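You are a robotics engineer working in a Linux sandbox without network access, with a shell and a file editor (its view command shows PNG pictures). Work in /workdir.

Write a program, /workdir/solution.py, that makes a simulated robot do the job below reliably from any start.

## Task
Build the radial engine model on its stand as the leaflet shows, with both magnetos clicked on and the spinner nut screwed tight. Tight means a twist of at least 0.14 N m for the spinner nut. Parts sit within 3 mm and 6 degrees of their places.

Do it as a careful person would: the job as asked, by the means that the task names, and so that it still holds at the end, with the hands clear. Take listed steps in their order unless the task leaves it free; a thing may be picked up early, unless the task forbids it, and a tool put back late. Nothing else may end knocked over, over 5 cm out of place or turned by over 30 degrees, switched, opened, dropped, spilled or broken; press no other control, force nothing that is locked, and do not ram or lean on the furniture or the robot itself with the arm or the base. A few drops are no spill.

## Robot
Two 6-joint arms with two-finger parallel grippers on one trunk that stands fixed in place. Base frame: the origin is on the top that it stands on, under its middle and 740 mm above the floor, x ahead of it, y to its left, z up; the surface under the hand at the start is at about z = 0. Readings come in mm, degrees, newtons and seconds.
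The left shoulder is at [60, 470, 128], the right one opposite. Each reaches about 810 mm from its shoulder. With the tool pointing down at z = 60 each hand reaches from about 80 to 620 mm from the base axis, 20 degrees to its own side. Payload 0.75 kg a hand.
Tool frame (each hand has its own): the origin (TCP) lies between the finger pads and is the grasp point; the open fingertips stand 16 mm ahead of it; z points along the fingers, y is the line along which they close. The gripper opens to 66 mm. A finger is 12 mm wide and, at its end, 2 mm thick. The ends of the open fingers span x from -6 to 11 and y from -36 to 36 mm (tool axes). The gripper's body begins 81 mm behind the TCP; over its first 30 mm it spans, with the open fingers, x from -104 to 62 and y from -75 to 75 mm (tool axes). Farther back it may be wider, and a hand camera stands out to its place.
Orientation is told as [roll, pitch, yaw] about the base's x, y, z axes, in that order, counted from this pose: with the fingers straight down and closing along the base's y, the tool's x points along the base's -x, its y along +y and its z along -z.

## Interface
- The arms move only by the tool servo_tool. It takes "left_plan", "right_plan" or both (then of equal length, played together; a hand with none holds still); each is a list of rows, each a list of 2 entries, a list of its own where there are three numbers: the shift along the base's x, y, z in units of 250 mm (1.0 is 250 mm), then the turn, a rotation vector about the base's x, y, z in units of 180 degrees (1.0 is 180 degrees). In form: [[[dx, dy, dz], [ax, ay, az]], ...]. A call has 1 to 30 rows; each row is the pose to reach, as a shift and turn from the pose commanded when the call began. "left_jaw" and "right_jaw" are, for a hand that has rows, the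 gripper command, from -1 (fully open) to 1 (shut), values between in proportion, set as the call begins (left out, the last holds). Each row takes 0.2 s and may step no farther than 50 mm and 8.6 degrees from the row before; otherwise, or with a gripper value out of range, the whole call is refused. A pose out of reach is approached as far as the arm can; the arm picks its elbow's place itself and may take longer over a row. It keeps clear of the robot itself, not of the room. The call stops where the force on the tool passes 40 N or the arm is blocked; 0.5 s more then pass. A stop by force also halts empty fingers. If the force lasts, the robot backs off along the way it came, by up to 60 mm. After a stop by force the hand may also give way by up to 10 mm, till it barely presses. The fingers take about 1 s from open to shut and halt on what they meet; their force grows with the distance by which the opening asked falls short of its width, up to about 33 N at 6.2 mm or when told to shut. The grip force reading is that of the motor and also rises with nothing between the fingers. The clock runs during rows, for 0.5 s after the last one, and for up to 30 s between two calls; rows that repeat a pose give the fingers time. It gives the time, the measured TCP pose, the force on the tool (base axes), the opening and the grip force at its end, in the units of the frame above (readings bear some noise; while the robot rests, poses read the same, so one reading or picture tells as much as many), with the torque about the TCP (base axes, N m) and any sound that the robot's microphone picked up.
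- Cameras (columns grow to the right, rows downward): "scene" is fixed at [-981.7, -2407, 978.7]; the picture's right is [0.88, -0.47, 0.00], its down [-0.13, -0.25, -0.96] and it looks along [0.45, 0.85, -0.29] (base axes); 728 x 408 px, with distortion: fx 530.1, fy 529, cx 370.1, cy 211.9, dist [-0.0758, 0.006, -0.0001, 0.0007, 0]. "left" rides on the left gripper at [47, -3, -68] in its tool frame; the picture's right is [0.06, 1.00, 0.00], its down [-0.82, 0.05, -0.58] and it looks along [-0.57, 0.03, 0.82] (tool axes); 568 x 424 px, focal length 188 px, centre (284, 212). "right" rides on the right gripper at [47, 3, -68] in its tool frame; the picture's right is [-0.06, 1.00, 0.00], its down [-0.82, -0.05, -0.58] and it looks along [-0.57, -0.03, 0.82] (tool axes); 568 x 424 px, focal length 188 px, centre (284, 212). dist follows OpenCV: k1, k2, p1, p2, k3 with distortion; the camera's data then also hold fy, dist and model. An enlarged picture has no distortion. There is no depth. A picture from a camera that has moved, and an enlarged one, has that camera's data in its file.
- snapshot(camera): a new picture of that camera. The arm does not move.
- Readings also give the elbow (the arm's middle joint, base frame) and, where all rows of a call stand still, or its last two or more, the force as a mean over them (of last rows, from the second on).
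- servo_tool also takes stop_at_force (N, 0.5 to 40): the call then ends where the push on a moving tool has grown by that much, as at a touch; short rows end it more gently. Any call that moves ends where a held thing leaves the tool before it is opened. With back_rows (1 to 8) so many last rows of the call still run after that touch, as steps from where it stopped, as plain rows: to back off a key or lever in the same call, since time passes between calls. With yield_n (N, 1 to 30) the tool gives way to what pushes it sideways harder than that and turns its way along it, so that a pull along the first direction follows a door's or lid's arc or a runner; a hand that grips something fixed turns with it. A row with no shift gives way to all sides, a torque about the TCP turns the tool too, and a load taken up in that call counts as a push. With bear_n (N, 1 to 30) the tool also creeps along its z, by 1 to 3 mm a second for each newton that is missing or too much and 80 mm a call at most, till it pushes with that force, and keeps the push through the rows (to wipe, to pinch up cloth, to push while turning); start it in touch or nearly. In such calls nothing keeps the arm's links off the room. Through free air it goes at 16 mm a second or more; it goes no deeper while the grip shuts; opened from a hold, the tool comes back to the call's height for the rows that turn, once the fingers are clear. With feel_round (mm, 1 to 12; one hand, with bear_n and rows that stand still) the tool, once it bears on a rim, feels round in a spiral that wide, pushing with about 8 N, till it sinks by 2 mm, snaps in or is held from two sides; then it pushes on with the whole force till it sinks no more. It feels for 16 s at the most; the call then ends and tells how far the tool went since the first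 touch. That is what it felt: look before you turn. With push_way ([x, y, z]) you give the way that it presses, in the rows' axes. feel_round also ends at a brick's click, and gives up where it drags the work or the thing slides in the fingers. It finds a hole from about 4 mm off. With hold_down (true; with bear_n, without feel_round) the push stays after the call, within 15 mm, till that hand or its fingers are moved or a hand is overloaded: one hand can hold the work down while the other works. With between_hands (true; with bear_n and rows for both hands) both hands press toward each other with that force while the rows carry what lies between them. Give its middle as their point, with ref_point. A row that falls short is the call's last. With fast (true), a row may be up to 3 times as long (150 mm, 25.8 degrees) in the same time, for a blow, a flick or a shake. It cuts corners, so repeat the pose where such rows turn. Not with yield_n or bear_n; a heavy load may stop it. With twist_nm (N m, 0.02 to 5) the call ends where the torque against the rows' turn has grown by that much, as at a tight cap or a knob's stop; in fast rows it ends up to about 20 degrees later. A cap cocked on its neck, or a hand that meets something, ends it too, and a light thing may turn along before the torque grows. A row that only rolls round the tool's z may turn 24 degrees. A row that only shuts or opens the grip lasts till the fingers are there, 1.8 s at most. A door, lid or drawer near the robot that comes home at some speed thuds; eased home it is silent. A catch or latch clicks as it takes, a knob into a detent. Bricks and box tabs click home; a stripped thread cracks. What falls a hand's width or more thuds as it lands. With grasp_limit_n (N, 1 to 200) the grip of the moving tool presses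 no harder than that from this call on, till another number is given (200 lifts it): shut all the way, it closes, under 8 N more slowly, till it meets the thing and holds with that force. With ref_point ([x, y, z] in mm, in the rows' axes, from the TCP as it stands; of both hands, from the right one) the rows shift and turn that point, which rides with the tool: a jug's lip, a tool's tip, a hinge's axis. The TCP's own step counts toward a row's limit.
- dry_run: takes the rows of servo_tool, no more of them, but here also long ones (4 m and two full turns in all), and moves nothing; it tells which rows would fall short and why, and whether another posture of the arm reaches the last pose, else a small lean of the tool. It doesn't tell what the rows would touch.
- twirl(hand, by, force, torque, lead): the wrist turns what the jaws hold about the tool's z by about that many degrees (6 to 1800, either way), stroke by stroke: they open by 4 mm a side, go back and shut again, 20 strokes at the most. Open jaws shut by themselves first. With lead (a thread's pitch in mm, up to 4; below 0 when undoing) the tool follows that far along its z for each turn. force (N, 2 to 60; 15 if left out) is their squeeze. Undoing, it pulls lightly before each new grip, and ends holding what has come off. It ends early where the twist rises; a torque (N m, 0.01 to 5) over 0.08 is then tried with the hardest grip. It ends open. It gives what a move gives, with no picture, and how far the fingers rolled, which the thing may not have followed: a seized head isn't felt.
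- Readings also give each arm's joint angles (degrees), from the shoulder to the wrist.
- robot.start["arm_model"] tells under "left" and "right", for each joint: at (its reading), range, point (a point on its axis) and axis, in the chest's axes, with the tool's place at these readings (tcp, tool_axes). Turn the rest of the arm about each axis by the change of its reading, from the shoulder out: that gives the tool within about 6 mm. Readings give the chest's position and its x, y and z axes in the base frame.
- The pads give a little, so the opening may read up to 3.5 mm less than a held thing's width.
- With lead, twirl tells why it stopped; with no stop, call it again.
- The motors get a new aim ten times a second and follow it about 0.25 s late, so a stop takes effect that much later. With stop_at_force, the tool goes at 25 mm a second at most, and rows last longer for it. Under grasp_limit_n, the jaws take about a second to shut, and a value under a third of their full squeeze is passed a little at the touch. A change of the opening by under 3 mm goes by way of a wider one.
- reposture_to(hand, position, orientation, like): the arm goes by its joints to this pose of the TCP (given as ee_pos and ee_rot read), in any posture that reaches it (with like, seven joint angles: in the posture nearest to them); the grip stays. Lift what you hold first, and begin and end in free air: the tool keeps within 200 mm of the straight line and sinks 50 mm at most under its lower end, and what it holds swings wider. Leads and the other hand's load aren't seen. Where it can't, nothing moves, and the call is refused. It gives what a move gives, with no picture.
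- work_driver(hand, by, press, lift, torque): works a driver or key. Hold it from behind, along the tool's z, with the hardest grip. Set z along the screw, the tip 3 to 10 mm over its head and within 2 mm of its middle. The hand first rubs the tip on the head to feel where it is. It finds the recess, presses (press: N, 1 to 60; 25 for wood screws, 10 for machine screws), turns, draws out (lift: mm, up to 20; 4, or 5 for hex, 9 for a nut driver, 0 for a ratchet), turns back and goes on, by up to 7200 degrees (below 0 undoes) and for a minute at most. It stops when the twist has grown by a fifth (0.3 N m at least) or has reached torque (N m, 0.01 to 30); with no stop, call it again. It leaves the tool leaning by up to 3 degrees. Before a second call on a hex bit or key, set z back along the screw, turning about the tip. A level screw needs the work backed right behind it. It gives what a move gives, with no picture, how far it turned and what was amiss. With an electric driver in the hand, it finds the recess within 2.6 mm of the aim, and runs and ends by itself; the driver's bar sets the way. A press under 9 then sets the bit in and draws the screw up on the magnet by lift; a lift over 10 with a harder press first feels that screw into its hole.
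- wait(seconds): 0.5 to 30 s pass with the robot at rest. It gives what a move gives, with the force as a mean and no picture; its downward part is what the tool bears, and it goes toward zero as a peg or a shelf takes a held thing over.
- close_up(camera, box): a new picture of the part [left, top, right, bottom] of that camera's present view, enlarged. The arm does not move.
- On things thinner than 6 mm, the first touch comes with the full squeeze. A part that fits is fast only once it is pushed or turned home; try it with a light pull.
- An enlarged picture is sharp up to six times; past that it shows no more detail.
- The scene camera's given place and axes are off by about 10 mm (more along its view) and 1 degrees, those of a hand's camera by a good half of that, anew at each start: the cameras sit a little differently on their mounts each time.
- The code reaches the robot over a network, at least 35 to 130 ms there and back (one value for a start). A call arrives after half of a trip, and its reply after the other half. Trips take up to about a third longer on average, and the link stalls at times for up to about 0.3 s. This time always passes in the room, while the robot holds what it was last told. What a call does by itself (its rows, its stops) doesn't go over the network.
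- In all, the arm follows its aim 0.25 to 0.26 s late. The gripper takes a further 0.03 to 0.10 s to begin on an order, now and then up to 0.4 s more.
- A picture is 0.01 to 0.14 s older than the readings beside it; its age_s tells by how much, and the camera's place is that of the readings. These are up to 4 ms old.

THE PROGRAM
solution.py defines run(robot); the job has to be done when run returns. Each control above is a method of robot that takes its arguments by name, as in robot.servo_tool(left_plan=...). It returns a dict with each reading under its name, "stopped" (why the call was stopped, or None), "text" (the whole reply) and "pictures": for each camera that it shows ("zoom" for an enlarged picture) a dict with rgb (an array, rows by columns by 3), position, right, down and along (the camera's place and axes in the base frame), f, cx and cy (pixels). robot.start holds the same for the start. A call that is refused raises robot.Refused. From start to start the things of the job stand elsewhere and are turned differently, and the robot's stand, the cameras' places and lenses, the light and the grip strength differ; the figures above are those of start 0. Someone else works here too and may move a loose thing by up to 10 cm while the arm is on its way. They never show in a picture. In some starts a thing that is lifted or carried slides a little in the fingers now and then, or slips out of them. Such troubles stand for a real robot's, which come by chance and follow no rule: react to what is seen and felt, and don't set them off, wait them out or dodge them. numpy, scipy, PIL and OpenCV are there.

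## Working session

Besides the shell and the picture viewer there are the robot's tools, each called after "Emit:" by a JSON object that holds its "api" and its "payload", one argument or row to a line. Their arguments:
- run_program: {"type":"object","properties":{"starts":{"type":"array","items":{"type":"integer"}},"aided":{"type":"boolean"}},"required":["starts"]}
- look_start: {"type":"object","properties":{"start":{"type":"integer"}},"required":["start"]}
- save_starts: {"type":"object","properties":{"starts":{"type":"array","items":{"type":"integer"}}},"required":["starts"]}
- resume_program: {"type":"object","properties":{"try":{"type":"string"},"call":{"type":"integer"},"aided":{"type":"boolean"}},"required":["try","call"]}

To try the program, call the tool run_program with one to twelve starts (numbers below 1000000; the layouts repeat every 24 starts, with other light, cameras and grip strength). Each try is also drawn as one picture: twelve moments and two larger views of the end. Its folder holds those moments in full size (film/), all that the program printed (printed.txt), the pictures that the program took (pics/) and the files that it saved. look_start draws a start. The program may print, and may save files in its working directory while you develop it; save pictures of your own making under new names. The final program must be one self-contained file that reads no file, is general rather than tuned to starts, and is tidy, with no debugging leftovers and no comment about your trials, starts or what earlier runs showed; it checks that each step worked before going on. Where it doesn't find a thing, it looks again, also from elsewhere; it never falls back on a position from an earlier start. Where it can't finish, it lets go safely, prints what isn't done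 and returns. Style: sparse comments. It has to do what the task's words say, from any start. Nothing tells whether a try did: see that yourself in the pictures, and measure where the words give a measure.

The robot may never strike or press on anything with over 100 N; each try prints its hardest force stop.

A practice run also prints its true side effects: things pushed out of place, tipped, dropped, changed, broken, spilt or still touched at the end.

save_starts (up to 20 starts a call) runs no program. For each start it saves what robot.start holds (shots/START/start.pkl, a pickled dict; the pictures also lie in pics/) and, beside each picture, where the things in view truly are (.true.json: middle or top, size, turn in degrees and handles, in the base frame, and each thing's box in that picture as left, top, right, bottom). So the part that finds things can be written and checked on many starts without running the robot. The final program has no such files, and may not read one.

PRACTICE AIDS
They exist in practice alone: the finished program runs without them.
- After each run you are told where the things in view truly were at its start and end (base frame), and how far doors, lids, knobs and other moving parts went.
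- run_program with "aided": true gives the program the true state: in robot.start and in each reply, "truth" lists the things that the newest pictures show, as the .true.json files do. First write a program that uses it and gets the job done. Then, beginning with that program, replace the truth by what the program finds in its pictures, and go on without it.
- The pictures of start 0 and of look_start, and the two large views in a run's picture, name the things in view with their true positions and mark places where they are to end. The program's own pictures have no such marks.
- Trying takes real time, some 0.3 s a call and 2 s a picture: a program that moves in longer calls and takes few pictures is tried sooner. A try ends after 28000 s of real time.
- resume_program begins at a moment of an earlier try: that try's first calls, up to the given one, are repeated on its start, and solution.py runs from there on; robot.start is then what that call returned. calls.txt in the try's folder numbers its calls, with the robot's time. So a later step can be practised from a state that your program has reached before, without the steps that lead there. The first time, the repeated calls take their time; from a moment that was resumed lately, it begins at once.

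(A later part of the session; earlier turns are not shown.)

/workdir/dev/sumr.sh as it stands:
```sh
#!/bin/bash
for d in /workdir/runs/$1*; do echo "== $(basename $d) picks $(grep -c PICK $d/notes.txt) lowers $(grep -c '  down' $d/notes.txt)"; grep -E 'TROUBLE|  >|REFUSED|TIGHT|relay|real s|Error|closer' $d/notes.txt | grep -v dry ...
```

Emit:
{"api": "run_program", "payload": {
  "starts": [31,33,36,13,14,15,16,21]
}}

```text
start 31: the program ran to its end; ended at 1384 s after 692 calls; force stops 0; side effects: none; picture: runs/027_start31/film.png
truly, at the start (base frame, mm): engine stand middle [352.0, 90.0, 69.0], turned -93.0 degrees; exhaust ring middle [427.0, -151.0, 6.0], turned -94.0 degrees; engine cylinder middle [270.0, 225.0, 15.0], turned -21.0 degrees; engine cylinder middle [47.0, 208.0, 15.0], turned 41.0 degrees; engine cylinder middle [320.0, 350.0, 15.0], turned -133.0 degrees; engine cylinder middle [140.0, 69.0, 15.0], turned 45.0 degrees; engine cylinder middle [489.0, 391.0, 15.0], turned 16.0 degrees; engine cylinder middle [288.0, 485.0, 15.0], turned 86.0 degrees; engine cylinder middle [163.0, 213.0, 15.0], turned 179.0 degrees; engine cylinder middle [443.0, 510.0, 15.0], turned -98.0 degrees; engine cylinder middle [439.0, 291.0, 15.0], turned -22.0 degrees; front crankcase middle [252.0, -66.0, 15.0], turned 91.0 degrees; ignition ring middle [105.0, -127.0, 10.0], turned 107.0 degrees; gear housing middle [354.0, 266.0, 11.0], turned 21.0 degrees; brass spacer middle [222.0, -327.0, 6.0], turned 50.0 degrees; wooden propeller middle [478.0, 70.0, 7.0], turned -88.0 degrees
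truly, at the end (base frame, mm): engine stand middle [351.0, 92.0, 69.0], turned -93.0 degrees; exhaust ring middle [351.0, 92.0, 28.0], turned -47.0 degrees; engine cylinder middle [297.0, 115.0, 49.0], turned 156.0 degrees; engine cylinder middle [359.0, 33.0, 49.0], turned -83.0 degrees; engine cylinder middle [295.0, 75.0, 49.0], turned -163.0 degrees; engine cylinder middle [410.0, 88.0, 49.0], turned -3.0 degrees; engine cylinder middle [394.0, 52.0, 49.0], turned -43.0 degrees; engine cylinder middle [365.0, 149.0, 49.0], turned 76.0 degrees; engine cylinder middle [398.0, 127.0, 49.0], turned 37.0 degrees; engine cylinder middle [320.0, 42.0, 49.0], turned -123.0 degrees; engine cylinder middle [325.0, 144.0, 49.0], turned 117.0 degrees; front crankcase middle [352.0, 92.0, 67.0], turned 87.0 degrees; ignition ring middle [352.0, 91.0, 70.0], turned 87.0 degrees; gear housing middle [352.0, 92.0, 93.0], turned 5.0 degrees; wooden propeller middle [352.0, 92.0, 123.0], turned -94.0 degrees; magneto middle [350.0, 63.0, 79.0], turned -84.0 degrees

start 33: the program ran to its end; ended at 1397 s after 693 calls; force stops 0; side effects: none; picture: runs/027_start33/film.png
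truly, at the start (base frame, mm): engine stand middle [333.0, 96.0, 69.0], turned -89.0 degrees; exhaust ring middle [378.0, -119.0, 6.0], turned -92.0 degrees; engine cylinder middle [301.0, 236.0, 15.0], turned 5.0 degrees; engine cylinder middle [416.0, 373.0, 15.0], turned 100.0 degrees; engine cylinder middle [219.0, 345.0, 15.0], turned 11.0 degrees; engine cylinder middle [74.0, 221.0, 15.0], turned 42.0 degrees; engine cylinder middle [156.0, 139.0, 15.0], turned -25.0 degrees; engine cylinder middle [110.0, 332.0, 15.0], turned -35.0 degrees; engine cylinder middle [427.0, 282.0, 15.0], turned 13.0 degrees; engine cylinder middle [546.0, 365.0, 15.0], turned 161.0 degrees; engine cylinder middle [520.0, 433.0, 15.0], turned -162.0 degrees; front crankcase middle [154.0, -34.0, 15.0], turned -30.0 degrees; ignition ring middle [136.0, -233.0, 10.0], turned 64.0 degrees; gear housing middle [257.0, 415.0, 11.0], turned -124.0 degrees; brass spacer middle [436.0, -290.0, 6.0], turned 103.0 degrees; wooden propeller middle [492.0, 130.0, 7.0], turned -96.0 degrees
truly, at the end (base frame, mm): engine stand middle [333.0, 96.0, 69.0], turned -89.0 degrees; exhaust ring middle [333.0, 96.0, 28.0], turned -88.0 degrees; engine cylinder middle [278.0, 74.0, 49.0], turned -158.0 degrees; engine cylinder middle [379.0, 59.0, 49.0], turned -39.0 degrees; engine cylinder middle [277.0, 115.0, 49.0], turned 161.0 degrees; engine cylinder middle [305.0, 44.0, 49.0], turned -118.0 degrees; engine cylinder middle [377.0, 135.0, 49.0], turned 41.0 degrees; engine cylinder middle [302.0, 146.0, 49.0], turned 121.0 degrees; engine cylinder middle [342.0, 154.0, 49.0], turned 81.0 degrees; engine cylinder middle [345.0, 38.0, 49.0], turned -79.0 degrees; engine cylinder middle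 [392.0, 97.0, 49.0], turned 1.0 degrees; front crankcase middle [333.0, 96.0, 67.0], turned -89.0 degrees; ignition ring middle [333.0, 95.0, 70.0], turned -88.0 degrees; gear housing middle [334.0, 95.0, 93.0], turned -168.0 degrees; brass spacer middle [334.0, 96.0, 110.0], turned 166.0 degrees; wooden propeller middle [333.0, 96.0, 123.0], turned -88.0 degrees

start 36: the program ran to its end; ended at 1306 s after 679 calls; force stops 0; side effects: none; picture: runs/027_start36/film.png
truly, at the start (base frame, mm): engine stand middle [318.0, 25.0, 69.0], turned -90.0 degrees; exhaust ring middle [430.0, -180.0, 6.0], turned -90.0 degrees; engine cylinder middle [384.0, 442.0, 15.0], turned -90.0 degrees; engine cylinder middle [327.0, 241.0, 15.0], turned 88.0 degrees; engine cylinder middle [115.0, 181.0, 15.0], turned -131.0 degrees; engine cylinder middle [100.0, 310.0, 15.0], turned -157.0 degrees; engine cylinder middle [178.0, 44.0, 15.0], turned -129.0 degrees; engine cylinder middle [451.0, 272.0, 15.0], turned -139.0 degrees; engine cylinder middle [397.0, 177.0, 15.0], turned 13.0 degrees; engine cylinder middle [550.0, 288.0, 15.0], turned -160.0 degrees; engine cylinder middle [471.0, 392.0, 15.0], turned 87.0 degrees; front crankcase middle [275.0, -151.0, 15.0], turned -88.0 degrees; ignition ring middle [259.0, -261.0, 10.0], turned -91.0 degrees; gear housing middle [215.0, 315.0, 11.0], turned 104.0 degrees; brass spacer middle [79.0, -188.0, 6.0], turned -134.0 degrees; wooden propeller middle [483.0, 46.0, 7.0], turned -83.0 degrees
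truly, at the end (base frame, mm): engine stand middle [318.0, 25.0, 69.0], turned -90.0 degrees; exhaust ring middle [319.0, 25.0, 28.0], turned -69.0 degrees; engine cylinder middle [289.0, -26.0, 49.0], turned -120.0 degrees; engine cylinder middle [377.0, 25.0, 49.0], turned 0.0 degrees; engine cylinder middle [363.0, 63.0, 49.0], turned 40.0 degrees; engine cylinder middle [329.0, 83.0, 49.0], turned 79.0 degrees; engine cylinder middle [263.0, 46.0, 49.0], turned 160.0 degrees; engine cylinder middle [363.0, -13.0, 49.0], turned -40.0 degrees; engine cylinder middle [263.0, 5.0, 49.0], turned -160.0 degrees; engine cylinder middle [288.0, 76.0, 49.0], turned 120.0 degrees; engine cylinder middle [328.0, -33.0, 49.0], turned -80.0 degrees; front crankcase middle [318.0, 25.0, 67.0], turned -91.0 degrees; ignition ring middle [318.0, 24.0, 70.0], turned -91.0 degrees; gear housing middle [319.0, 25.0, 93.0], turned 87.0 degrees; brass spacer middle [318.0, 26.0, 110.0], turned -152.0 degrees; wooden propeller middle [318.0, 25.0, 123.0], turned -90.0 degrees

start 13: the program ran to its end; ended at 1321 s after 663 calls; force stops 0; side effects: none; picture: runs/027_start13/film.png
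truly, at the start (base frame, mm): engine stand middle [336.0, 92.0, 69.0], turned -88.0 degrees; exhaust ring middle [414.0, -165.0, 6.0], turned -86.0 degrees; engine cylinder middle [182.0, 126.0, 15.0], turned -94.0 degrees; engine cylinder middle [65.0, 185.0, 15.0], turned -46.0 degrees; engine cylinder middle [213.0, 327.0, 15.0], turned -40.0 degrees; engine cylinder middle [149.0, 34.0, 15.0], turned 64.0 degrees; engine cylinder middle [459.0, 389.0, 15.0], turned -90.0 degrees; engine cylinder middle [522.0, 360.0, 15.0], turned -124.0 degrees; engine cylinder middle [469.0, 225.0, 15.0], turned 1.0 degrees; engine cylinder middle [442.0, 520.0, 15.0], turned -165.0 degrees; engine cylinder middle [318.0, 251.0, 15.0], turned -164.0 degrees; front crankcase middle [265.0, -85.0, 15.0], turned -90.0 degrees; ignition ring middle [114.0, -237.0, 10.0], turned -42.0 degrees; gear housing middle [285.0, 436.0, 11.0], turned 163.0 degrees; brass spacer middle [632.0, -186.0, 6.0], turned 85.0 degrees; wooden propeller middle [471.0, 66.0, 7.0], turned -84.0 degrees
truly, at the end (base frame, mm): engine stand middle [335.0, 94.0, 69.0], turned -88.0 degrees; exhaust ring middle [335.0, 94.0, 28.0], turned -32.0 degrees; engine cylinder middle [279.0, 112.0, 49.0], turned 162.0 degrees; engine cylinder middle [343.0, 152.0, 49.0], turned 82.0 degrees; engine cylinder middle [280.0, 72.0, 49.0], turned -158.0 degrees; engine cylinder middle [382.0, 57.0, 49.0], turned -38.0 degrees; engine cylinder middle [379.0, 133.0, 49.0], turned 42.0 degrees; engine cylinder middle [307.0, 42.0, 49.0], turned -118.0 degrees; engine cylinder middle [303.0, 144.0, 49.0], turned 122.0 degrees; engine cylinder middle [394.0, 96.0, 49.0], turned 2.0 degrees; engine cylinder middle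 [347.0, 36.0, 49.0], turned -78.0 degrees; front crankcase middle [335.0, 94.0, 67.0], turned -88.0 degrees; ignition ring middle [335.0, 95.0, 70.0], turned 91.0 degrees; gear housing middle [335.0, 94.0, 93.0], turned 120.0 degrees; brass spacer middle [335.0, 95.0, 110.0], turned 103.0 degrees; wooden propeller middle [335.0, 94.0, 123.0], turned -89.0 degrees

start 14: the program ran to its end; ended at 1396 s after 689 calls; force stops 0; side effects: none; picture: runs/027_start14/film.png
truly, at the start (base frame, mm): engine stand middle [332.0, 28.0, 69.0], turned -90.0 degrees; exhaust ring middle [413.0, -214.0, 6.0], turned -85.0 degrees; engine cylinder middle [551.0, 309.0, 15.0], turned -129.0 degrees; engine cylinder middle [283.0, 472.0, 15.0], turned -134.0 degrees; engine cylinder middle [310.0, 242.0, 15.0], turned 88.0 degrees; engine cylinder middle [376.0, 267.0, 15.0], turned -68.0 degrees; engine cylinder middle [311.0, 393.0, 15.0], turned 167.0 degrees; engine cylinder middle [421.0, 344.0, 15.0], turned 179.0 degrees; engine cylinder middle [160.0, 252.0, 15.0], turned -165.0 degrees; engine cylinder middle [456.0, 247.0, 15.0], turned 131.0 degrees; front crankcase middle [137.0, -42.0, 15.0], turned -71.0 degrees; ignition ring middle [127.0, -237.0, 10.0], turned 77.0 degrees; gear housing middle [160.0, 364.0, 11.0], turned -152.0 degrees; brass spacer middle [569.0, -222.0, 6.0], turned -169.0 degrees; wooden propeller middle [469.0, 78.0, 7.0], turned -84.0 degrees; magneto middle [192.0, -131.0, 11.0], turned 35.0 degrees
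truly, at the end (base frame, mm): engine stand middle [331.0, 29.0, 69.0], turned -89.0 degrees; exhaust ring middle [331.0, 30.0, 28.0], turned -50.0 degrees; engine cylinder middle [341.0, 87.0, 49.0], turned 80.0 degrees; engine cylinder middle [301.0, 80.0, 49.0], turned 121.0 degrees; engine cylinder middle [376.0, 67.0, 49.0], turned 40.0 degrees; engine cylinder middle [303.0, -22.0, 49.0], turned -118.0 degrees; engine cylinder middle [275.0, 48.0, 49.0], turned 162.0 degrees; engine cylinder middle [377.0, -8.0, 49.0], turned -39.0 degrees; engine cylinder middle [390.0, 30.0, 49.0], turned 1.0 degrees; engine cylinder middle [276.0, 8.0, 49.0], turned -159.0 degrees; engine cylinder middle [342.0, -29.0, 49.0], turned -80.0 degrees; front crankcase middle [331.0, 29.0, 67.0], turned -90.0 degrees; ignition ring middle [331.0, 30.0, 70.0], turned -90.0 degrees; gear housing middle [331.0, 29.0, 93.0], turned -61.0 degrees; wooden propeller middle [331.0, 29.0, 123.0], turned -89.0 degrees; magneto middle [331.0, 0.0, 79.0], turned 2.0 degrees

start 15: the program ran to its end; ended at 1435 s after 727 calls; force stops 0; side effects: none; picture: runs/027_start15/film.png
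truly, at the start (base frame, mm): engine stand middle [343.0, 41.0, 69.0], turned -90.0 degrees; exhaust ring middle [435.0, -177.0, 6.0], turned -89.0 degrees; engine cylinder middle [318.0, 224.0, 15.0], turned -20.0 degrees; engine cylinder middle [375.0, 306.0, 15.0], turned 167.0 degrees; engine cylinder middle [461.0, 446.0, 15.0], turned 2.0 degrees; engine cylinder middle [366.0, 168.0, 15.0], turned -6.0 degrees; engine cylinder middle [196.0, 205.0, 15.0], turned -126.0 degrees; engine cylinder middle [188.0, 132.0, 15.0], turned 174.0 degrees; engine cylinder middle [616.0, 289.0, 15.0], turned 13.0 degrees; engine cylinder middle [467.0, 214.0, 15.0], turned 10.0 degrees; engine cylinder middle [225.0, 349.0, 15.0], turned 22.0 degrees; front crankcase middle [138.0, -50.0, 15.0], turned 15.0 degrees; ignition ring middle [215.0, -200.0, 10.0], turned -88.0 degrees; gear housing middle [277.0, 473.0, 11.0], turned 9.0 degrees; brass spacer middle [552.0, -228.0, 6.0], turned 179.0 degrees; wooden propeller middle [478.0, 45.0, 7.0], turned -88.0 degrees
truly, at the end (base frame, mm): engine stand middle [344.0, 41.0, 69.0], turned -90.0 degrees; exhaust ring middle [343.0, 41.0, 28.0], turned -77.0 degrees; engine cylinder middle [355.0, 98.0, 49.0], turned 79.0 degrees; engine cylinder middle [402.0, 40.0, 49.0], turned 0.0 degrees; engine cylinder middle [288.0, 61.0, 49.0], turned 160.0 degrees; engine cylinder middle [288.0, 20.0, 49.0], turned -160.0 degrees; engine cylinder middle [389.0, 2.0, 49.0], turned -40.0 degrees; engine cylinder middle [354.0, -18.0, 49.0], turned -80.0 degrees; engine cylinder middle [315.0, 92.0, 49.0], turned 119.0 degrees; engine cylinder middle [389.0, 78.0, 49.0], turned 40.0 degrees; engine cylinder middle [314.0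, -10.0, 49.0], turned -120.0 degrees; front crankcase middle [344.0, 41.0, 67.0], turned 90.0 degrees; ignition ring middle [344.0, 42.0, 70.0], turned 90.0 degrees; gear housing middle [344.0, 41.0, 93.0], turned -56.0 degrees; wooden propeller middle [344.0, 40.0, 123.0], turned -88.0 degrees; magneto middle [344.0, 70.0, 79.0], turned 67.0 degrees

start 16: the program ran to its end; ended at 1340 s after 664 calls; force stops 0; side effects: none; picture: runs/027_start16/film.png
truly, at the start (base frame, mm): engine stand middle [325.0, 40.0, 69.0], turned -90.0 degrees; exhaust ring middle [430.0, -169.0, 6.0], turned -93.0 degrees; engine cylinder middle [247.0, 184.0, 15.0], turned -3.0 degrees; engine cylinder middle [355.0, 201.0, 15.0], turned 168.0 degrees; engine cylinder middle [113.0, 257.0, 15.0], turned -92.0 degrees; engine cylinder middle [126.0, 57.0, 15.0], turned -74.0 degrees; engine cylinder middle [238.0, 262.0, 15.0], turned -155.0 degrees; engine cylinder middle [286.0, 338.0, 15.0], turned 13.0 degrees; engine cylinder middle [603.0, 324.0, 15.0], turned 63.0 degrees; engine cylinder middle [387.0, 270.0, 15.0], turned -21.0 degrees; engine cylinder middle [490.0, 239.0, 15.0], turned 118.0 degrees; front crankcase middle [162.0, -59.0, 15.0], turned -12.0 degrees; ignition ring middle [176.0, -277.0, 10.0], turned 88.0 degrees; gear housing middle [385.0, 476.0, 11.0], turned -153.0 degrees; brass spacer middle [240.0, -153.0, 6.0], turned 139.0 degrees; wooden propeller middle [467.0, 53.0, 7.0], turned -102.0 degrees
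truly, at the end (base frame, mm): engine stand middle [324.0, 43.0, 69.0], turned -90.0 degrees; exhaust ring middle [324.0, 44.0, 28.0], turned -65.0 degrees; engine cylinder middle [295.0, -8.0, 49.0], turned -120.0 degrees; engine cylinder middle [383.0, 43.0, 49.0], turned 0.0 degrees; engine cylinder middle [294.0, 94.0, 49.0], turned 119.0 degrees; engine cylinder middle [268.0, 63.0, 49.0], turned 160.0 degrees; engine cylinder middle [334.0, -15.0, 49.0], turned -80.0 degrees; engine cylinder middle [269.0, 23.0, 49.0], turned -160.0 degrees; engine cylinder middle [369.0, 81.0, 49.0], turned 40.0 degrees; engine cylinder middle [334.0, 101.0, 49.0], turned 80.0 degrees; engine cylinder middle [369.0, 5.0, 49.0], turned -40.0 degrees; front crankcase middle [324.0, 43.0, 67.0], turned 91.0 degrees; ignition ring middle [324.0, 43.0, 70.0], turned -90.0 degrees; gear housing middle [324.0, 43.0, 93.0], turned 148.0 degrees; brass spacer middle [324.0, 43.0, 110.0], turned 139.0 degrees; wooden propeller middle [324.0, 43.0, 123.0], turned -90.0 degrees

start 21: the program ran to its end; ended at 1692 s after 888 calls; force stops 0; side effects: none; picture: runs/027_start21/film.png
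truly, at the start (base frame, mm): engine stand middle [320.0, 72.0, 69.0], turned -87.0 degrees; exhaust ring middle [431.0, -146.0, 6.0], turned -94.0 degrees; engine cylinder middle [365.0, 458.0, 15.0], turned 164.0 degrees; engine cylinder middle [161.0, 149.0, 15.0], turned 3.0 degrees; engine cylinder middle [527.0, 437.0, 15.0], turned 43.0 degrees; engine cylinder middle [138.0, 27.0, 15.0], turned -109.0 degrees; engine cylinder middle [63.0, 273.0, 15.0], turned 77.0 degrees; engine cylinder middle [420.0, 379.0, 15.0], turned -97.0 degrees; engine cylinder middle [471.0, 318.0, 15.0], turned -88.0 degrees; engine cylinder middle [283.0, 217.0, 15.0], turned 155.0 degrees; engine cylinder middle [376.0, 241.0, 15.0], turned -97.0 degrees; front crankcase middle [263.0, -92.0, 15.0], turned -83.0 degrees; ignition ring middle [235.0, -258.0, 10.0], turned 156.0 degrees; gear housing middle [553.0, 353.0, 11.0], turned 132.0 degrees; brass spacer middle [413.0, -312.0, 6.0], turned -38.0 degrees; wooden propeller middle [448.0, 135.0, 7.0], turned -91.0 degrees
truly, at the end (base frame, mm): engine stand middle [320.0, 72.0, 69.0], turned -87.0 degrees; exhaust ring middle [321.0, 72.0, 28.0], turned -74.0 degrees; engine cylinder middle [368.0, 36.0, 49.0], turned -38.0 degrees; engine cylinder middle [334.0, 14.0, 49.0], turned -77.0 degrees; engine cylinder middle [328.0, 130.0, 49.0], turned 82.0 degrees; engine cylinder middle [264.0, 90.0, 49.0], turned 162.0 degrees; engine cylinder middle [294.0, 19.0, 49.0], turned -117.0 degrees; engine cylinder middle [364.0, 111.0, 49.0], turned 42.0 degrees; engine cylinder middle [289.0, 121.0, 49.0], turned 123.0 degrees; engine cylinder middle [379.0, 74.0, 49.0], turned 2.0 degrees; engine cylinder middle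 [266.0, 49.0, 49.0], turned -157.0 degrees; front crankcase middle [321.0, 72.0, 67.0], turned -87.0 degrees; ignition ring middle [321.0, 73.0, 70.0], turned -88.0 degrees; gear housing middle [321.0, 71.0, 93.0], turned 89.0 degrees; brass spacer middle [321.0, 72.0, 110.0], turned -13.0 degrees; wooden propeller middle [321.0, 72.0, 123.0], turned -88.0 degrees
```

```bash
cd /workdir/dev && cp -r src bak/src_027 && ./sumr.sh 027; for d in ../runs/027*; do echo $d $(grep -c 'heard: snap' $d/notes.txt) $(cat $d/printed.txt); done
```

```text
== 027_start13 picks 19 lowers 20
[c110 v30 t183] PICK propeller 3.75 right 2.42 [472.25  70.11] relay
[c657 v157 t1309] TIGHT 0.07 [0.04 0.04 0.01 0.01 0.03 0.1  0.1  0.2  0.2  0.3 ] 1866
[c663 v158 t1320] real s 1723.74 cpu 100.91 rss 324
== 027_start14 picks 19 lowers 19
[c91 v23 t118]   closer [(0.49, array([553., 307.]))]
[c468 v125 t935] TROUBLE the gear housing lies too near the robot
[c683 v154 t1384] TIGHT 0.07 [0.04 0.04 0.06 0.06 0.05 0.03 0.12 0.16 0.27 0.24] 1872
[c689 v155 t1396] real s 1724.90 cpu 98.22 rss 353
== 027_start15 picks 21 lowers 19
[c95 v25 t122]   closer [(0.59, array([608., 293.]))]
[c118 v32 t188] PICK propeller 3.67 right 2.42 [470.48  45.87] relay
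[c342 v94 t649] PICK cylinder 11.96 left 11.23 [607.95 292.6 ] relay
[c474 v126 t923] TROUBLE the fingers did not shut on the magneto as they should
[c721 v165 t1423] TIGHT 0.07 [0.04 0.08 0.04 0.05 0.02 0.01 0.08 0.21 0.22 0.24] 1878
[c727 v166 t1435] real s 1834.45 cpu 109.77 rss 353
== 027_start16 picks 19 lowers 17
[c91 v23 t112]   closer [(0.54, array([609., 326.]))]
[c116 v30 t187] PICK propeller 3.29 right 2.42 [472.33  53.8 ] relay
[c658 v148 t1328] TIGHT 0.07 [0.04 0.   0.05 0.05 0.05 0.04 0.07 0.16 0.22 0.24] 1866
[c664 v149 t1340] real s 1663.60 cpu 90.83 rss 349
== 027_start21 picks 38 lowers 27
[c152 v44 t262] PICK propeller 3.63 left 2.42 [453.48 132.59] relay
[c590 v168 t1178] TROUBLE the propeller does not go onto its seat
[c621 v175 t1240] TROUBLE the spinner nut lies too near the robot
[c623 v175 t1243] TROUBLE the spinner nut lies too near the robot
[c630 v176 t1251]   > servo_tool None left hand out of reach, approached as far as the arm can: row 3 (row 3: the arm would meet the robot's body; short by 4.0 mm and 0.0
[c631 v176 t1251]   > servo_tool None left hand out of reach, approached as far as the arm can: row 1 (row 1: the arm would meet the robot's body; short by 5.0 mm and 1.0
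[c631 v176 t1251] TROUBLE the left hand met something
[c639 v177 t1261]   > servo_tool None left hand out of reach, approached as far as the arm can: row 2 (row 2: the arm would meet the robot's body; short by 6.0 mm and 1.0
[c639 v177 t1261] TROUBLE the left hand met something
[c642 v177 t1267] TROUBLE the spinner nut lies too near the robot
[c644 v177 t1270] TROUBLE the spinner nut lies too near the robot
[c651 v178 t1278]   > servo_tool None left hand out of reach, approached as far as the arm can: row 3 (row 3: the arm would meet the robot's body; short by 5.0 mm and 0.0
[c652 v178 t1278]   > servo_tool None left hand out of reach, approached as far as the arm can: row 1 (row 1: the arm would meet the robot's body; short by 4.0 mm and 1.0
[c652 v178 t1278] TROUBLE the left hand met something
[c660 v179 t1289]   > servo_tool None left hand out of reach, approached as far as the arm can: row 6 (row 6: the arm would meet the robot's body; short by 5.0 mm and 1.0
[c660 v179 t1289] TROUBLE the left hand met something
[c668 v180 t1300]   > servo_tool None left hand out of reach, approached as far as the arm can: row 3 (row 3: the arm would meet the robot's body; short by 5.0 mm and 0.0
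[c669 v180 t1300]   > servo_tool None left hand out of reach, approached as far as the arm can: row 1 (row 1: the arm would meet the robot's body; short by 5.0 mm and 1.0
[c669 v180 t1300] TROUBLE the left hand met something
[c676 v181 t1309]   > servo_tool None left hand out of reach, approached as far as the arm can: row 3 (row 3: the arm would meet the robot's body; short by 3.0 mm and 0.0
[c677 v181 t1310]   > servo_tool None left hand out of reach, approached as far as the arm can: row 2 (row 2: the arm would meet the robot's body; short by 6.0 mm and 1.0
[c677 v181 t1310] TROUBLE the left hand met something
[c680 v181 t1316] TROUBLE the spinner nut lies too near the robot
[c687 v182 t1323]   > servo_tool None left hand out of reach, approached as far as the arm can: row 3 (row 3: the arm would meet the robot's body; short by 3.0 mm and 0.0
[c688 v182 t1324]   > servo_tool None left hand out of reach, approached as far as the arm can: row 1 (row 1: the arm would meet the robot's body; short by 4.0 mm and 1.0
[c688 v182 t1324] TROUBLE the left hand met something
[c696 v183 t1334]   > servo_tool None left hand out of reach, approached as far as the arm can: row 2 (row 2: the arm would meet the robot's body; short by 7.0 mm and 1.0
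[c696 v183 t1334] TROUBLE the left hand met something
[c704 v184 t1344]   > servo_tool None left hand out of reach, approached as far as the arm can: row 3 (row 3: the arm would meet the robot's body; short by 5.0 mm and 0.0
[c705 v184 t1345]   > servo_tool None left hand out of reach, approached as far as the arm can: row 1 (row 1: the arm would meet the robot's body; short by 4.0 mm and 1.0
[c705 v184 t1345] TROUBLE the left hand met something
[c712 v185 t1354]   > servo_tool None left hand out of reach, approached as far as the arm can: row 3 (row 3: the arm would meet the robot's body; short by 3.0 mm and 0.0
[c713 v185 t1355]   > servo_tool None left hand out of reach, approached as far as the arm can: row 2 (row 2: the arm would meet the robot's body; short by 6.0 mm and 1.0
[c713 v185 t1355] TROUBLE the left hand met something
[c721 v186 t1365]   > servo_tool None left hand out of reach, approached as far as the arm can: row 3 (row 3: the arm would meet the robot's body; short by 5.0 mm and 0.0
[c722 v186 t1366]   > servo_tool None left hand out of reach, approached as far as the arm can: row 1 (row 1: the arm would meet the robot's body; short by 4.0 mm and 1.0
[c722 v186 t1366] TROUBLE the left hand met something
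[c722 v186 t1366] TROUBLE the left hand met something
[c730 v187 t1376]   > servo_tool None left hand out of reach, approached as far as the arm can: row 2 (row 2: the arm would meet the robot's body; short by 5.0 mm and 1.0
[c730 v187 t1376] TROUBLE the left hand met something
[c738 v188 t1386]   > servo_tool None left hand out of reach, approached as far as the arm can: row 3 (row 3: the arm would meet the robot's body; short by 8.0 mm and 0.0
[c739 v188 t1387]   > servo_tool None left hand out of reach, approached as far as the arm can: row 1 (row 1: the arm would meet the robot's body; short by 6.0 mm and 1.0
[c739 v188 t1387] TROUBLE the left hand met something
[c881 v196 t1674] TIGHT 0.07 [-0.02  0.    0.02  0.    0.    0.05  0.07  0.19  0.24  0.25] 2046
[c888 v197 t1692] real s 2091.56 cpu 133.72 rss 325
== 027_start31 picks 19 lowers 22
[c109 v30 t178] PICK propeller 4.50 left 2.42 [480.98  71.1 ] relay
[c686 v165 t1372] TIGHT 0.07 [ 0.05  0.05  0.03  0.01 -0.01  0.01  0.03  0.06  0.15  0.3 ] 1860
[c692 v166 t1384] real s 1797.01 cpu 97.59 rss 322
== 027_start33 picks 19 lowers 19
[c492 v132 t976] TROUBLE the fingers did not shut on the brass spacer as they should
[c687 v157 t1386] TIGHT 0.07 [0.04 0.03 0.03 0.03 0.05 0.03 0.01 0.08 0.21 0.24] 1860
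[c693 v158 t1397] real s 1756.61 cpu 97.72 rss 323
== 027_start36 picks 20 lowers 17
[c279 v78 t525] TROUBLE the cylinder is not where it was
[c322 v88 t598] PICK cylinder 15.20 left 14.00 [625.28 287.15] relay
[c673 v153 t1292] TIGHT 0.06 [ 0.03  0.03  0.04  0.01  0.04 -0.02  0.03  0.17  0.18  0.27] 1938
[c679 v154 t1306] real s 1655.60 cpu 100.92 rss 322
../runs/027_start13 2
../runs/027_start14 2
../runs/027_start15 2
../runs/027_start16 2
../runs/027_start21 2
../runs/027_start31 2
../runs/027_start33 2
../runs/027_start36 2
```

```bash
cd /workdir/dev && awk -F'[c ]' '$2>=533 && $2<=640' ../runs/027_start21/notes.txt | grep -v -E 'settle|  stand' | cut -c1-175
```

```text
[c533 v146 t1070]   seated brass spacer 0.60 [-0.38 -0.25 -0.2   0.13 -0.19 -0.  ]
[c533 v146 t1070] PICK propeller 1.95 right 1.23 [ 430.   -101.93] 
[c535 v147 t1074]   lying propeller 0.78 [ 2.51 -1.58  0.34 -0.04 -0.07 -0.24]
[c540 v147 t1087]   grasp [ 0.1  -0.36 -0.1  -0.   -0.1   0.19] [ 1.31  0.24  0.97 -0.13  0.19  0.21] 26.50 32.7
[c542 v148 t1089]   held propeller 26.50 0.72 [ 0.39 -0.23  1.23  0.07  0.16  0.1 ]
[c542 v148 t1089] DELIVER 0.42 [326.66  69.91 115.4 ]
[c545 v149 t1094]   held propeller 26.50 0.64 [ 0.35  0.   -0.49  0.48  0.62  0.41]
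[c549 v150 t1104]   lower 12.00 [ 1.18 -0.2  23.38 -0.77 -1.18  0.04] [4.5 8.5 6.6] 26.50
[c550 v151 t1104]   held propeller 26.50 0.63 [ 0.01 -0.01 -0.04 -0.12  0.08  0.04]
[c550 v151 t1104]   down propeller 23.40 [ 1.15 -0.17 23.4  -0.62 -1.17  0.05]
[c552 v152 t1106]   held propeller 26.50 0.62 [ 0.02  0.11 -0.11 -0.42 -0.07 -0.09]
[c558 v153 t1125]   lower 12.00 [ 1.25 -0.57 23.15 -0.49 -0.89 -0.08] [3.6 7.6 6.9] 26.50
[c559 v154 t1125]   held propeller 26.50 0.65 [ 0.01 -0.12  0.07  0.34 -0.03  0.06]
[c559 v154 t1125]   down propeller 23.08 [ 1.19 -0.72 23.08 -0.77 -0.78 -0.26]
[c561 v155 t1127]   held propeller 26.50 0.64 [-0.02  0.09  0.01 -0.21  0.02 -0.04]
[c566 v156 t1142]   lower 12.00 [-0.41  0.05 23.41 -0.61 -0.73  0.37] [2.1 4.  4.9] 26.50
[c567 v157 t1142]   held propeller 26.50 0.65 [-0.06 -0.06  0.13  0.08 -0.09 -0.01]
[c567 v157 t1142]   down propeller 23.31 [-0.33 -0.07 23.31 -0.72 -0.77  0.35]
[c569 v158 t1144]   held propeller 26.50 0.62 [ 0.01  0.02 -0.05  0.19  0.05  0.02]
[c573 v159 t1155]   lower 12.00 [ 0.57 -0.05 22.7  -0.17 -0.64  0.03] [4.1 7.2 6.8] 26.50
[c574 v160 t1155]   held propeller 26.50 0.70 [ 0.09 -0.04 -0.08  0.2   0.16  0.17]
[c574 v160 t1155]   down propeller 22.75 [ 0.42 -0.05 22.75 -0.21 -0.44 -0.2 ]
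[c576 v161 t1156]   held propeller 26.50 0.64 [-0.1   0.06  0.15 -0.14 -0.04 -0.13]
[c579 v162 t1163]   lower 12.00 [-0.89 -0.51 20.26 -0.01 -0.33 -0.05] [2.6 6.1 3.3] 26.50
[c580 v163 t1163]   held propeller 26.50 0.67 [ 0.04 -0.   -0.13 -0.04  0.03  0.11]
[c580 v163 t1163]   down propeller 20.37 [-0.97 -0.46 20.37  0.07 -0.34 -0.14]
[c582 v164 t1165]   held propeller 26.50 0.63 [-0.05 -0.01  0.15  0.08  0.07 -0.03]
[c586 v165 t1176]   lower 12.00 [ 0.36 -0.65 23.27 -0.51 -0.96 -0.04] [3.8 9.2 6.4] 26.50
[c587 v166 t1176]   held propeller 26.50 0.68 [-0.02 -0.03  0.02  0.04 -0.05  0.02]
[c587 v166 t1176]   down propeller 23.26 [ 0.37 -0.69 23.26 -0.56 -0.98 -0.07]
[c589 v167 t1178]   held propeller 26.50 0.63 [ 0.   -0.01  0.03  0.04  0.02 -0.  ]
[c590 v168 t1178] TROUBLE the propeller does not go onto its seat
[c590 v168 t1178] DELIVER 0.20 [ 170.   -101.93    0.  ]
[c592 v169 t1183]   held propeller 26.50 0.71 [-0.21 -0.03  0.54 -0.22 -0.59 -0.43]
[c594 v169 t1187]   lower -2.00 [-0.23 -1.18 -0.47 -0.05 -0.18 -0.21] [-0.9 -1.1  5.8] 26.50
[c597 v169 t1192] PICK propeller 0.84 left 0.31 [ 170.   -101.93] 
[c600 v170 t1202]   lying propeller 0.66 [ 1.69 -1.61 -0.28  0.06  0.01  0.02]
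[c604 v170 t1212]   grasp [ 0.35 -0.02  0.03  0.05  0.36 -0.14] [ 0.49  0.29  1.22  0.    0.28 -0.55] 26.00 32.4
[c606 v171 t1214]   held propeller 26.00 0.66 [-0.46  0.02  0.88  0.12 -0.07 -0.02]
[c606 v171 t1214] DELIVER 0.19 [326.78  70.27 115.4 ]
[c609 v172 t1219]   held propeller 26.00 0.58 [ 0.68 -0.07 -1.06 -0.75  0.02 -0.11]
[c612 v173 t1226]   lower 12.00 [-0.04  0.07 11.01 -0.05 -0.01 -0.04] [0.  0.7 3.6] 26.00
[c613 v173 t1228]   lower -3.00 [-0.03  0.09  0.51  0.08 -0.08  0.04] [-0.6  1.1 12. ] 26.00
[c614 v174 t1228]   held propeller 26.00 0.64 [-0.15 -0.02  0.23 -0.49  2.15  0.04]
[c614 v174 t1228]   down propeller 0.32 [-0.15  0.1   0.32  0.02  2.12  0.06]
[c618 v175 t1233]   seated propeller 0.60 [-0.54 -0.01  0.75  0.5   0.37  0.06]
[c618 v175 t1233] PICK spinner nut 7.62 left 1.23 [184.88 455.45] 
[c621 v175 t1240]   > dry_run None left hand would fall short: row 4 (row 4: the arm would meet the robot's body; short by 11.0 mm and 1.0 degrees; no clear posture reaches th
[c621 v175 t1240] TROUBLE the spinner nut lies too near the robot
[c621 v175 t1240] PICK spinner nut 8.16 left 1.23 [184.88 455.45] 
[c623 v175 t1243]   > dry_run None left hand would fall short: row 4 (row 4: the arm would meet the robot's body; short by 6.0 mm and 1.0 degrees; no clear posture reaches the
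[c623 v175 t1243] TROUBLE the spinner nut lies too near the robot
[c623 v175 t1243] PICK spinner nut 8.41 left 1.23 [184.88 455.45] 
[c625 v175 t1246]   > dry_run None every row is in reach
[c626 v175 t1246]   > dry_run None every row is in reach
[c627 v175 t1246]   > dry_run None every row is in reach
[c629 v176 t1249]   lying spinner nut 0.60 [ 0.18 -0.32  0.49 -0.   -0.    3.74]
[c630 v176 t1251]   > servo_tool None left hand out of reach, approached as far as the arm can: row 3 (row 3: the arm would meet the robot's body; short by 4.0 mm and 0.0 degr
[c631 v176 t1251]   > servo_tool None left hand out of reach, approached as far as the arm can: row 1 (row 1: the arm would meet the robot's body; short by 5.0 mm and 1.0 degr
[c631 v176 t1251] TROUBLE the left hand met something
[c631 v176 t1251] PICK spinner nut 8.32 left 1.23 [185.07 455.15] 
[c633 v176 t1255]   > dry_run None every row is in reach
[c634 v176 t1255]   > dry_run None every row is in reach
[c635 v176 t1255]   > dry_run None every row is in reach
[c637 v177 t1258]   lying spinner nut 0.59 [-0.21  0.03  0.4   0.    0.    0.  ]
[c639 v177 t1261]   > servo_tool None left hand out of reach, approached as far as the arm can: row 2 (row 2: the arm would meet the robot's body; short by 6.0 mm and 1.0 degr
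[c639 v177 t1261] TROUBLE the left hand met something
[c639 v177 t1261] PICK spinner nut 10.22 left 3.73 [184.85 455.16] 
```

```bash
cd /workdir/dev && awk -F'[c ]' '$2>=462 && $2<=497' ../runs/027_start15/notes.txt | grep -v -E 'settle|  stand' | cut -c1-175;echo;  awk -F'[c ]' '$2>=480 && $2<=515' ../runs/027_start33/notes.txt | grep -v -E 'settle|  stand' | cut -c1-175; echo; awk -F'[c ]' '$2>=739 && $2<=775' ../runs/027_start21/notes.txt | grep -v -E 'settle|  stand' | cut -c1-175
```

```text
[c462 v125 t898]   > servo_tool None heard: snap
[c462 v125 t898]   lower -3.00 [ 0.41  0.02  0.09 -0.03 -0.31 -0.31] [2.7 4.2 8.9] 14.80
[c465 v125 t902] PICK magneto 0.86 right 0.31 [ 316.58 -254.25] 
[c468 v126 t910]   lying magneto 0.77 [-0.67 -1.8  -0.46  0.04 -0.04 -1.58]
[c472 v126 t919]   grasp [-0.27 -0.69  0.64 -0.14 -0.32 -0.02] [ 1.98 -0.27  1.97 -0.28  0.38 -0.03] 0.00 16.4
[c474 v126 t923] TROUBLE the fingers did not shut on the magneto as they should
[c484 v128 t930] magneto [(0.76, array([ 364., -305.]))]
[c484 v128 t930] PICK magneto 0.86 right 0.31 [ 363.81 -305.35] 
[c486 v129 t934]   lying magneto 0.75 [ 0.66 -1.69 -0.52  0.05 -0.01 -3.21]
[c490 v129 t943]   grasp [ 1.13  0.32 -0.01 -0.09  0.04 -0.02] [ 1.66  0.36  0.62 -0.08 -0.06 -0.01] 14.70 21.2
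[c492 v130 t944]   held magneto 14.70 0.68 [-0.07 -1.45  1.41 -0.01  0.09  0.52]
[c492 v130 t944] DELIVER 0.27 [337.54  13.53  67.3 ]
[c497 v132 t952]   held magneto 14.70 0.68 [ 0.12 -0.02 -0.07  0.09  0.13 -0.01]

[c483 v131 t954]   seated gear housing 0.54 [ 0.48  0.18  0.23  0.11 -0.12  0.  ]
[c483 v131 t954] PICK brass spacer 4.20 right 2.42 [ 440.52 -287.44] 
[c486 v132 t962]   lying brass spacer 0.70 [-1.7  -1.39 -0.24  0.   -0.03  4.2 ]
[c490 v132 t972]   grasp [ 0.82  2.03 -0.85 -0.16  0.34 -0.31] [ 1.17  2.12 -0.59 -0.16  0.34 -0.31] 0.10 23.2
[c492 v132 t976] TROUBLE the fingers did not shut on the brass spacer as they should
[c502 v134 t983] brass spacer [(0.76, array([ 492., -242.]))]
[c502 v134 t983] PICK brass spacer 4.19 right 2.42 [ 491.82 -241.68] 
[c504 v135 t987]   lying brass spacer 0.83 [-0.28 -0.54 -0.96  0.03 -0.05 -3.59]
[c508 v135 t996]   grasp [-1.24 -0.53  0.03 -0.05  0.16  0.01] [-1.58 -1.32  0.51  0.17 -0.13  0.08] 16.20 33.2
[c510 v136 t998]   held brass spacer 16.20 0.69 [-0.41 -0.8   0.83 -0.07 -0.16 -0.13]
[c510 v136 t998] DELIVER 1.27 [333.73  97.46 103.4 ]
[c513 v137 t1004]   held brass spacer 16.20 0.67 [ 0.04  0.01  0.04  0.08  0.13 -0.04]

[c739 v188 t1387]   > servo_tool None left hand out of reach, approached as far as the arm can: row 1 (row 1: the arm would meet the robot's body; short by 6.0 mm and 1.0 degr
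[c739 v188 t1387] TROUBLE the left hand met something
[c739 v188 t1387] PICK spinner nut 17.33 left 1.23 [184.88 455.14] 
[c741 v188 t1391]   > dry_run None every row is in reach
[c742 v188 t1391]   > dry_run None every row is in reach
[c743 v188 t1391]   > dry_run None every row is in reach
[c745 v189 t1394]   lying spinner nut 0.57 [-0.09 -0.13 -0.06 -0.    0.   -0.  ]
[c749 v189 t1404]   grasp [-0.2  -0.14  0.63  0.07  0.12 -0.19] [-0.03 -0.22  1.14  0.03  0.32 -0.1 ] 25.60 33.3
[c751 v190 t1406]   held spinner nut 25.60 0.71 [-0.66 -0.08  1.76 -0.09 -0.78 -0.12]
[c751 v190 t1406] DELIVER 4.53 [326.01  69.68 129.4 ]
[c756 v192 t1414]   held spinner nut 25.60 0.54 [ 0.06 -0.01 -0.16 -0.15 -0.21 -0.24]
[c761 v193 t1429]   lower 4.00 [ 0.14  0.05  8.05 -0.13  0.34  0.02] [0.4 2.4 7.8] 25.60
[c762 v194 t1429]   held spinner nut 25.60 0.41 [-0.04  0.    0.01  0.14 -0.45  0.22]
[c762 v194 t1429]   down spinner nut 8.03 [ 0.25  0.02  8.03 -0.35 -0.11 -0.14]
[c764 v194 t1436]   lower 12.60 [-0.19 -0.25  7.74 -0.05  0.34 -0.25] [ -8.7  11.5 -10.6] 25.20
[c765 v194 t1438]   lower 6.60 [-0.33 -0.12  7.63 -0.06  0.24 -0.24] [ 6.3 -6.6  7.8] 25.20
[c774 v196 t1453]   seated spinner nut 0.62 [-0.14  0.25  1.57 -0.05  0.23  0.  ]
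```

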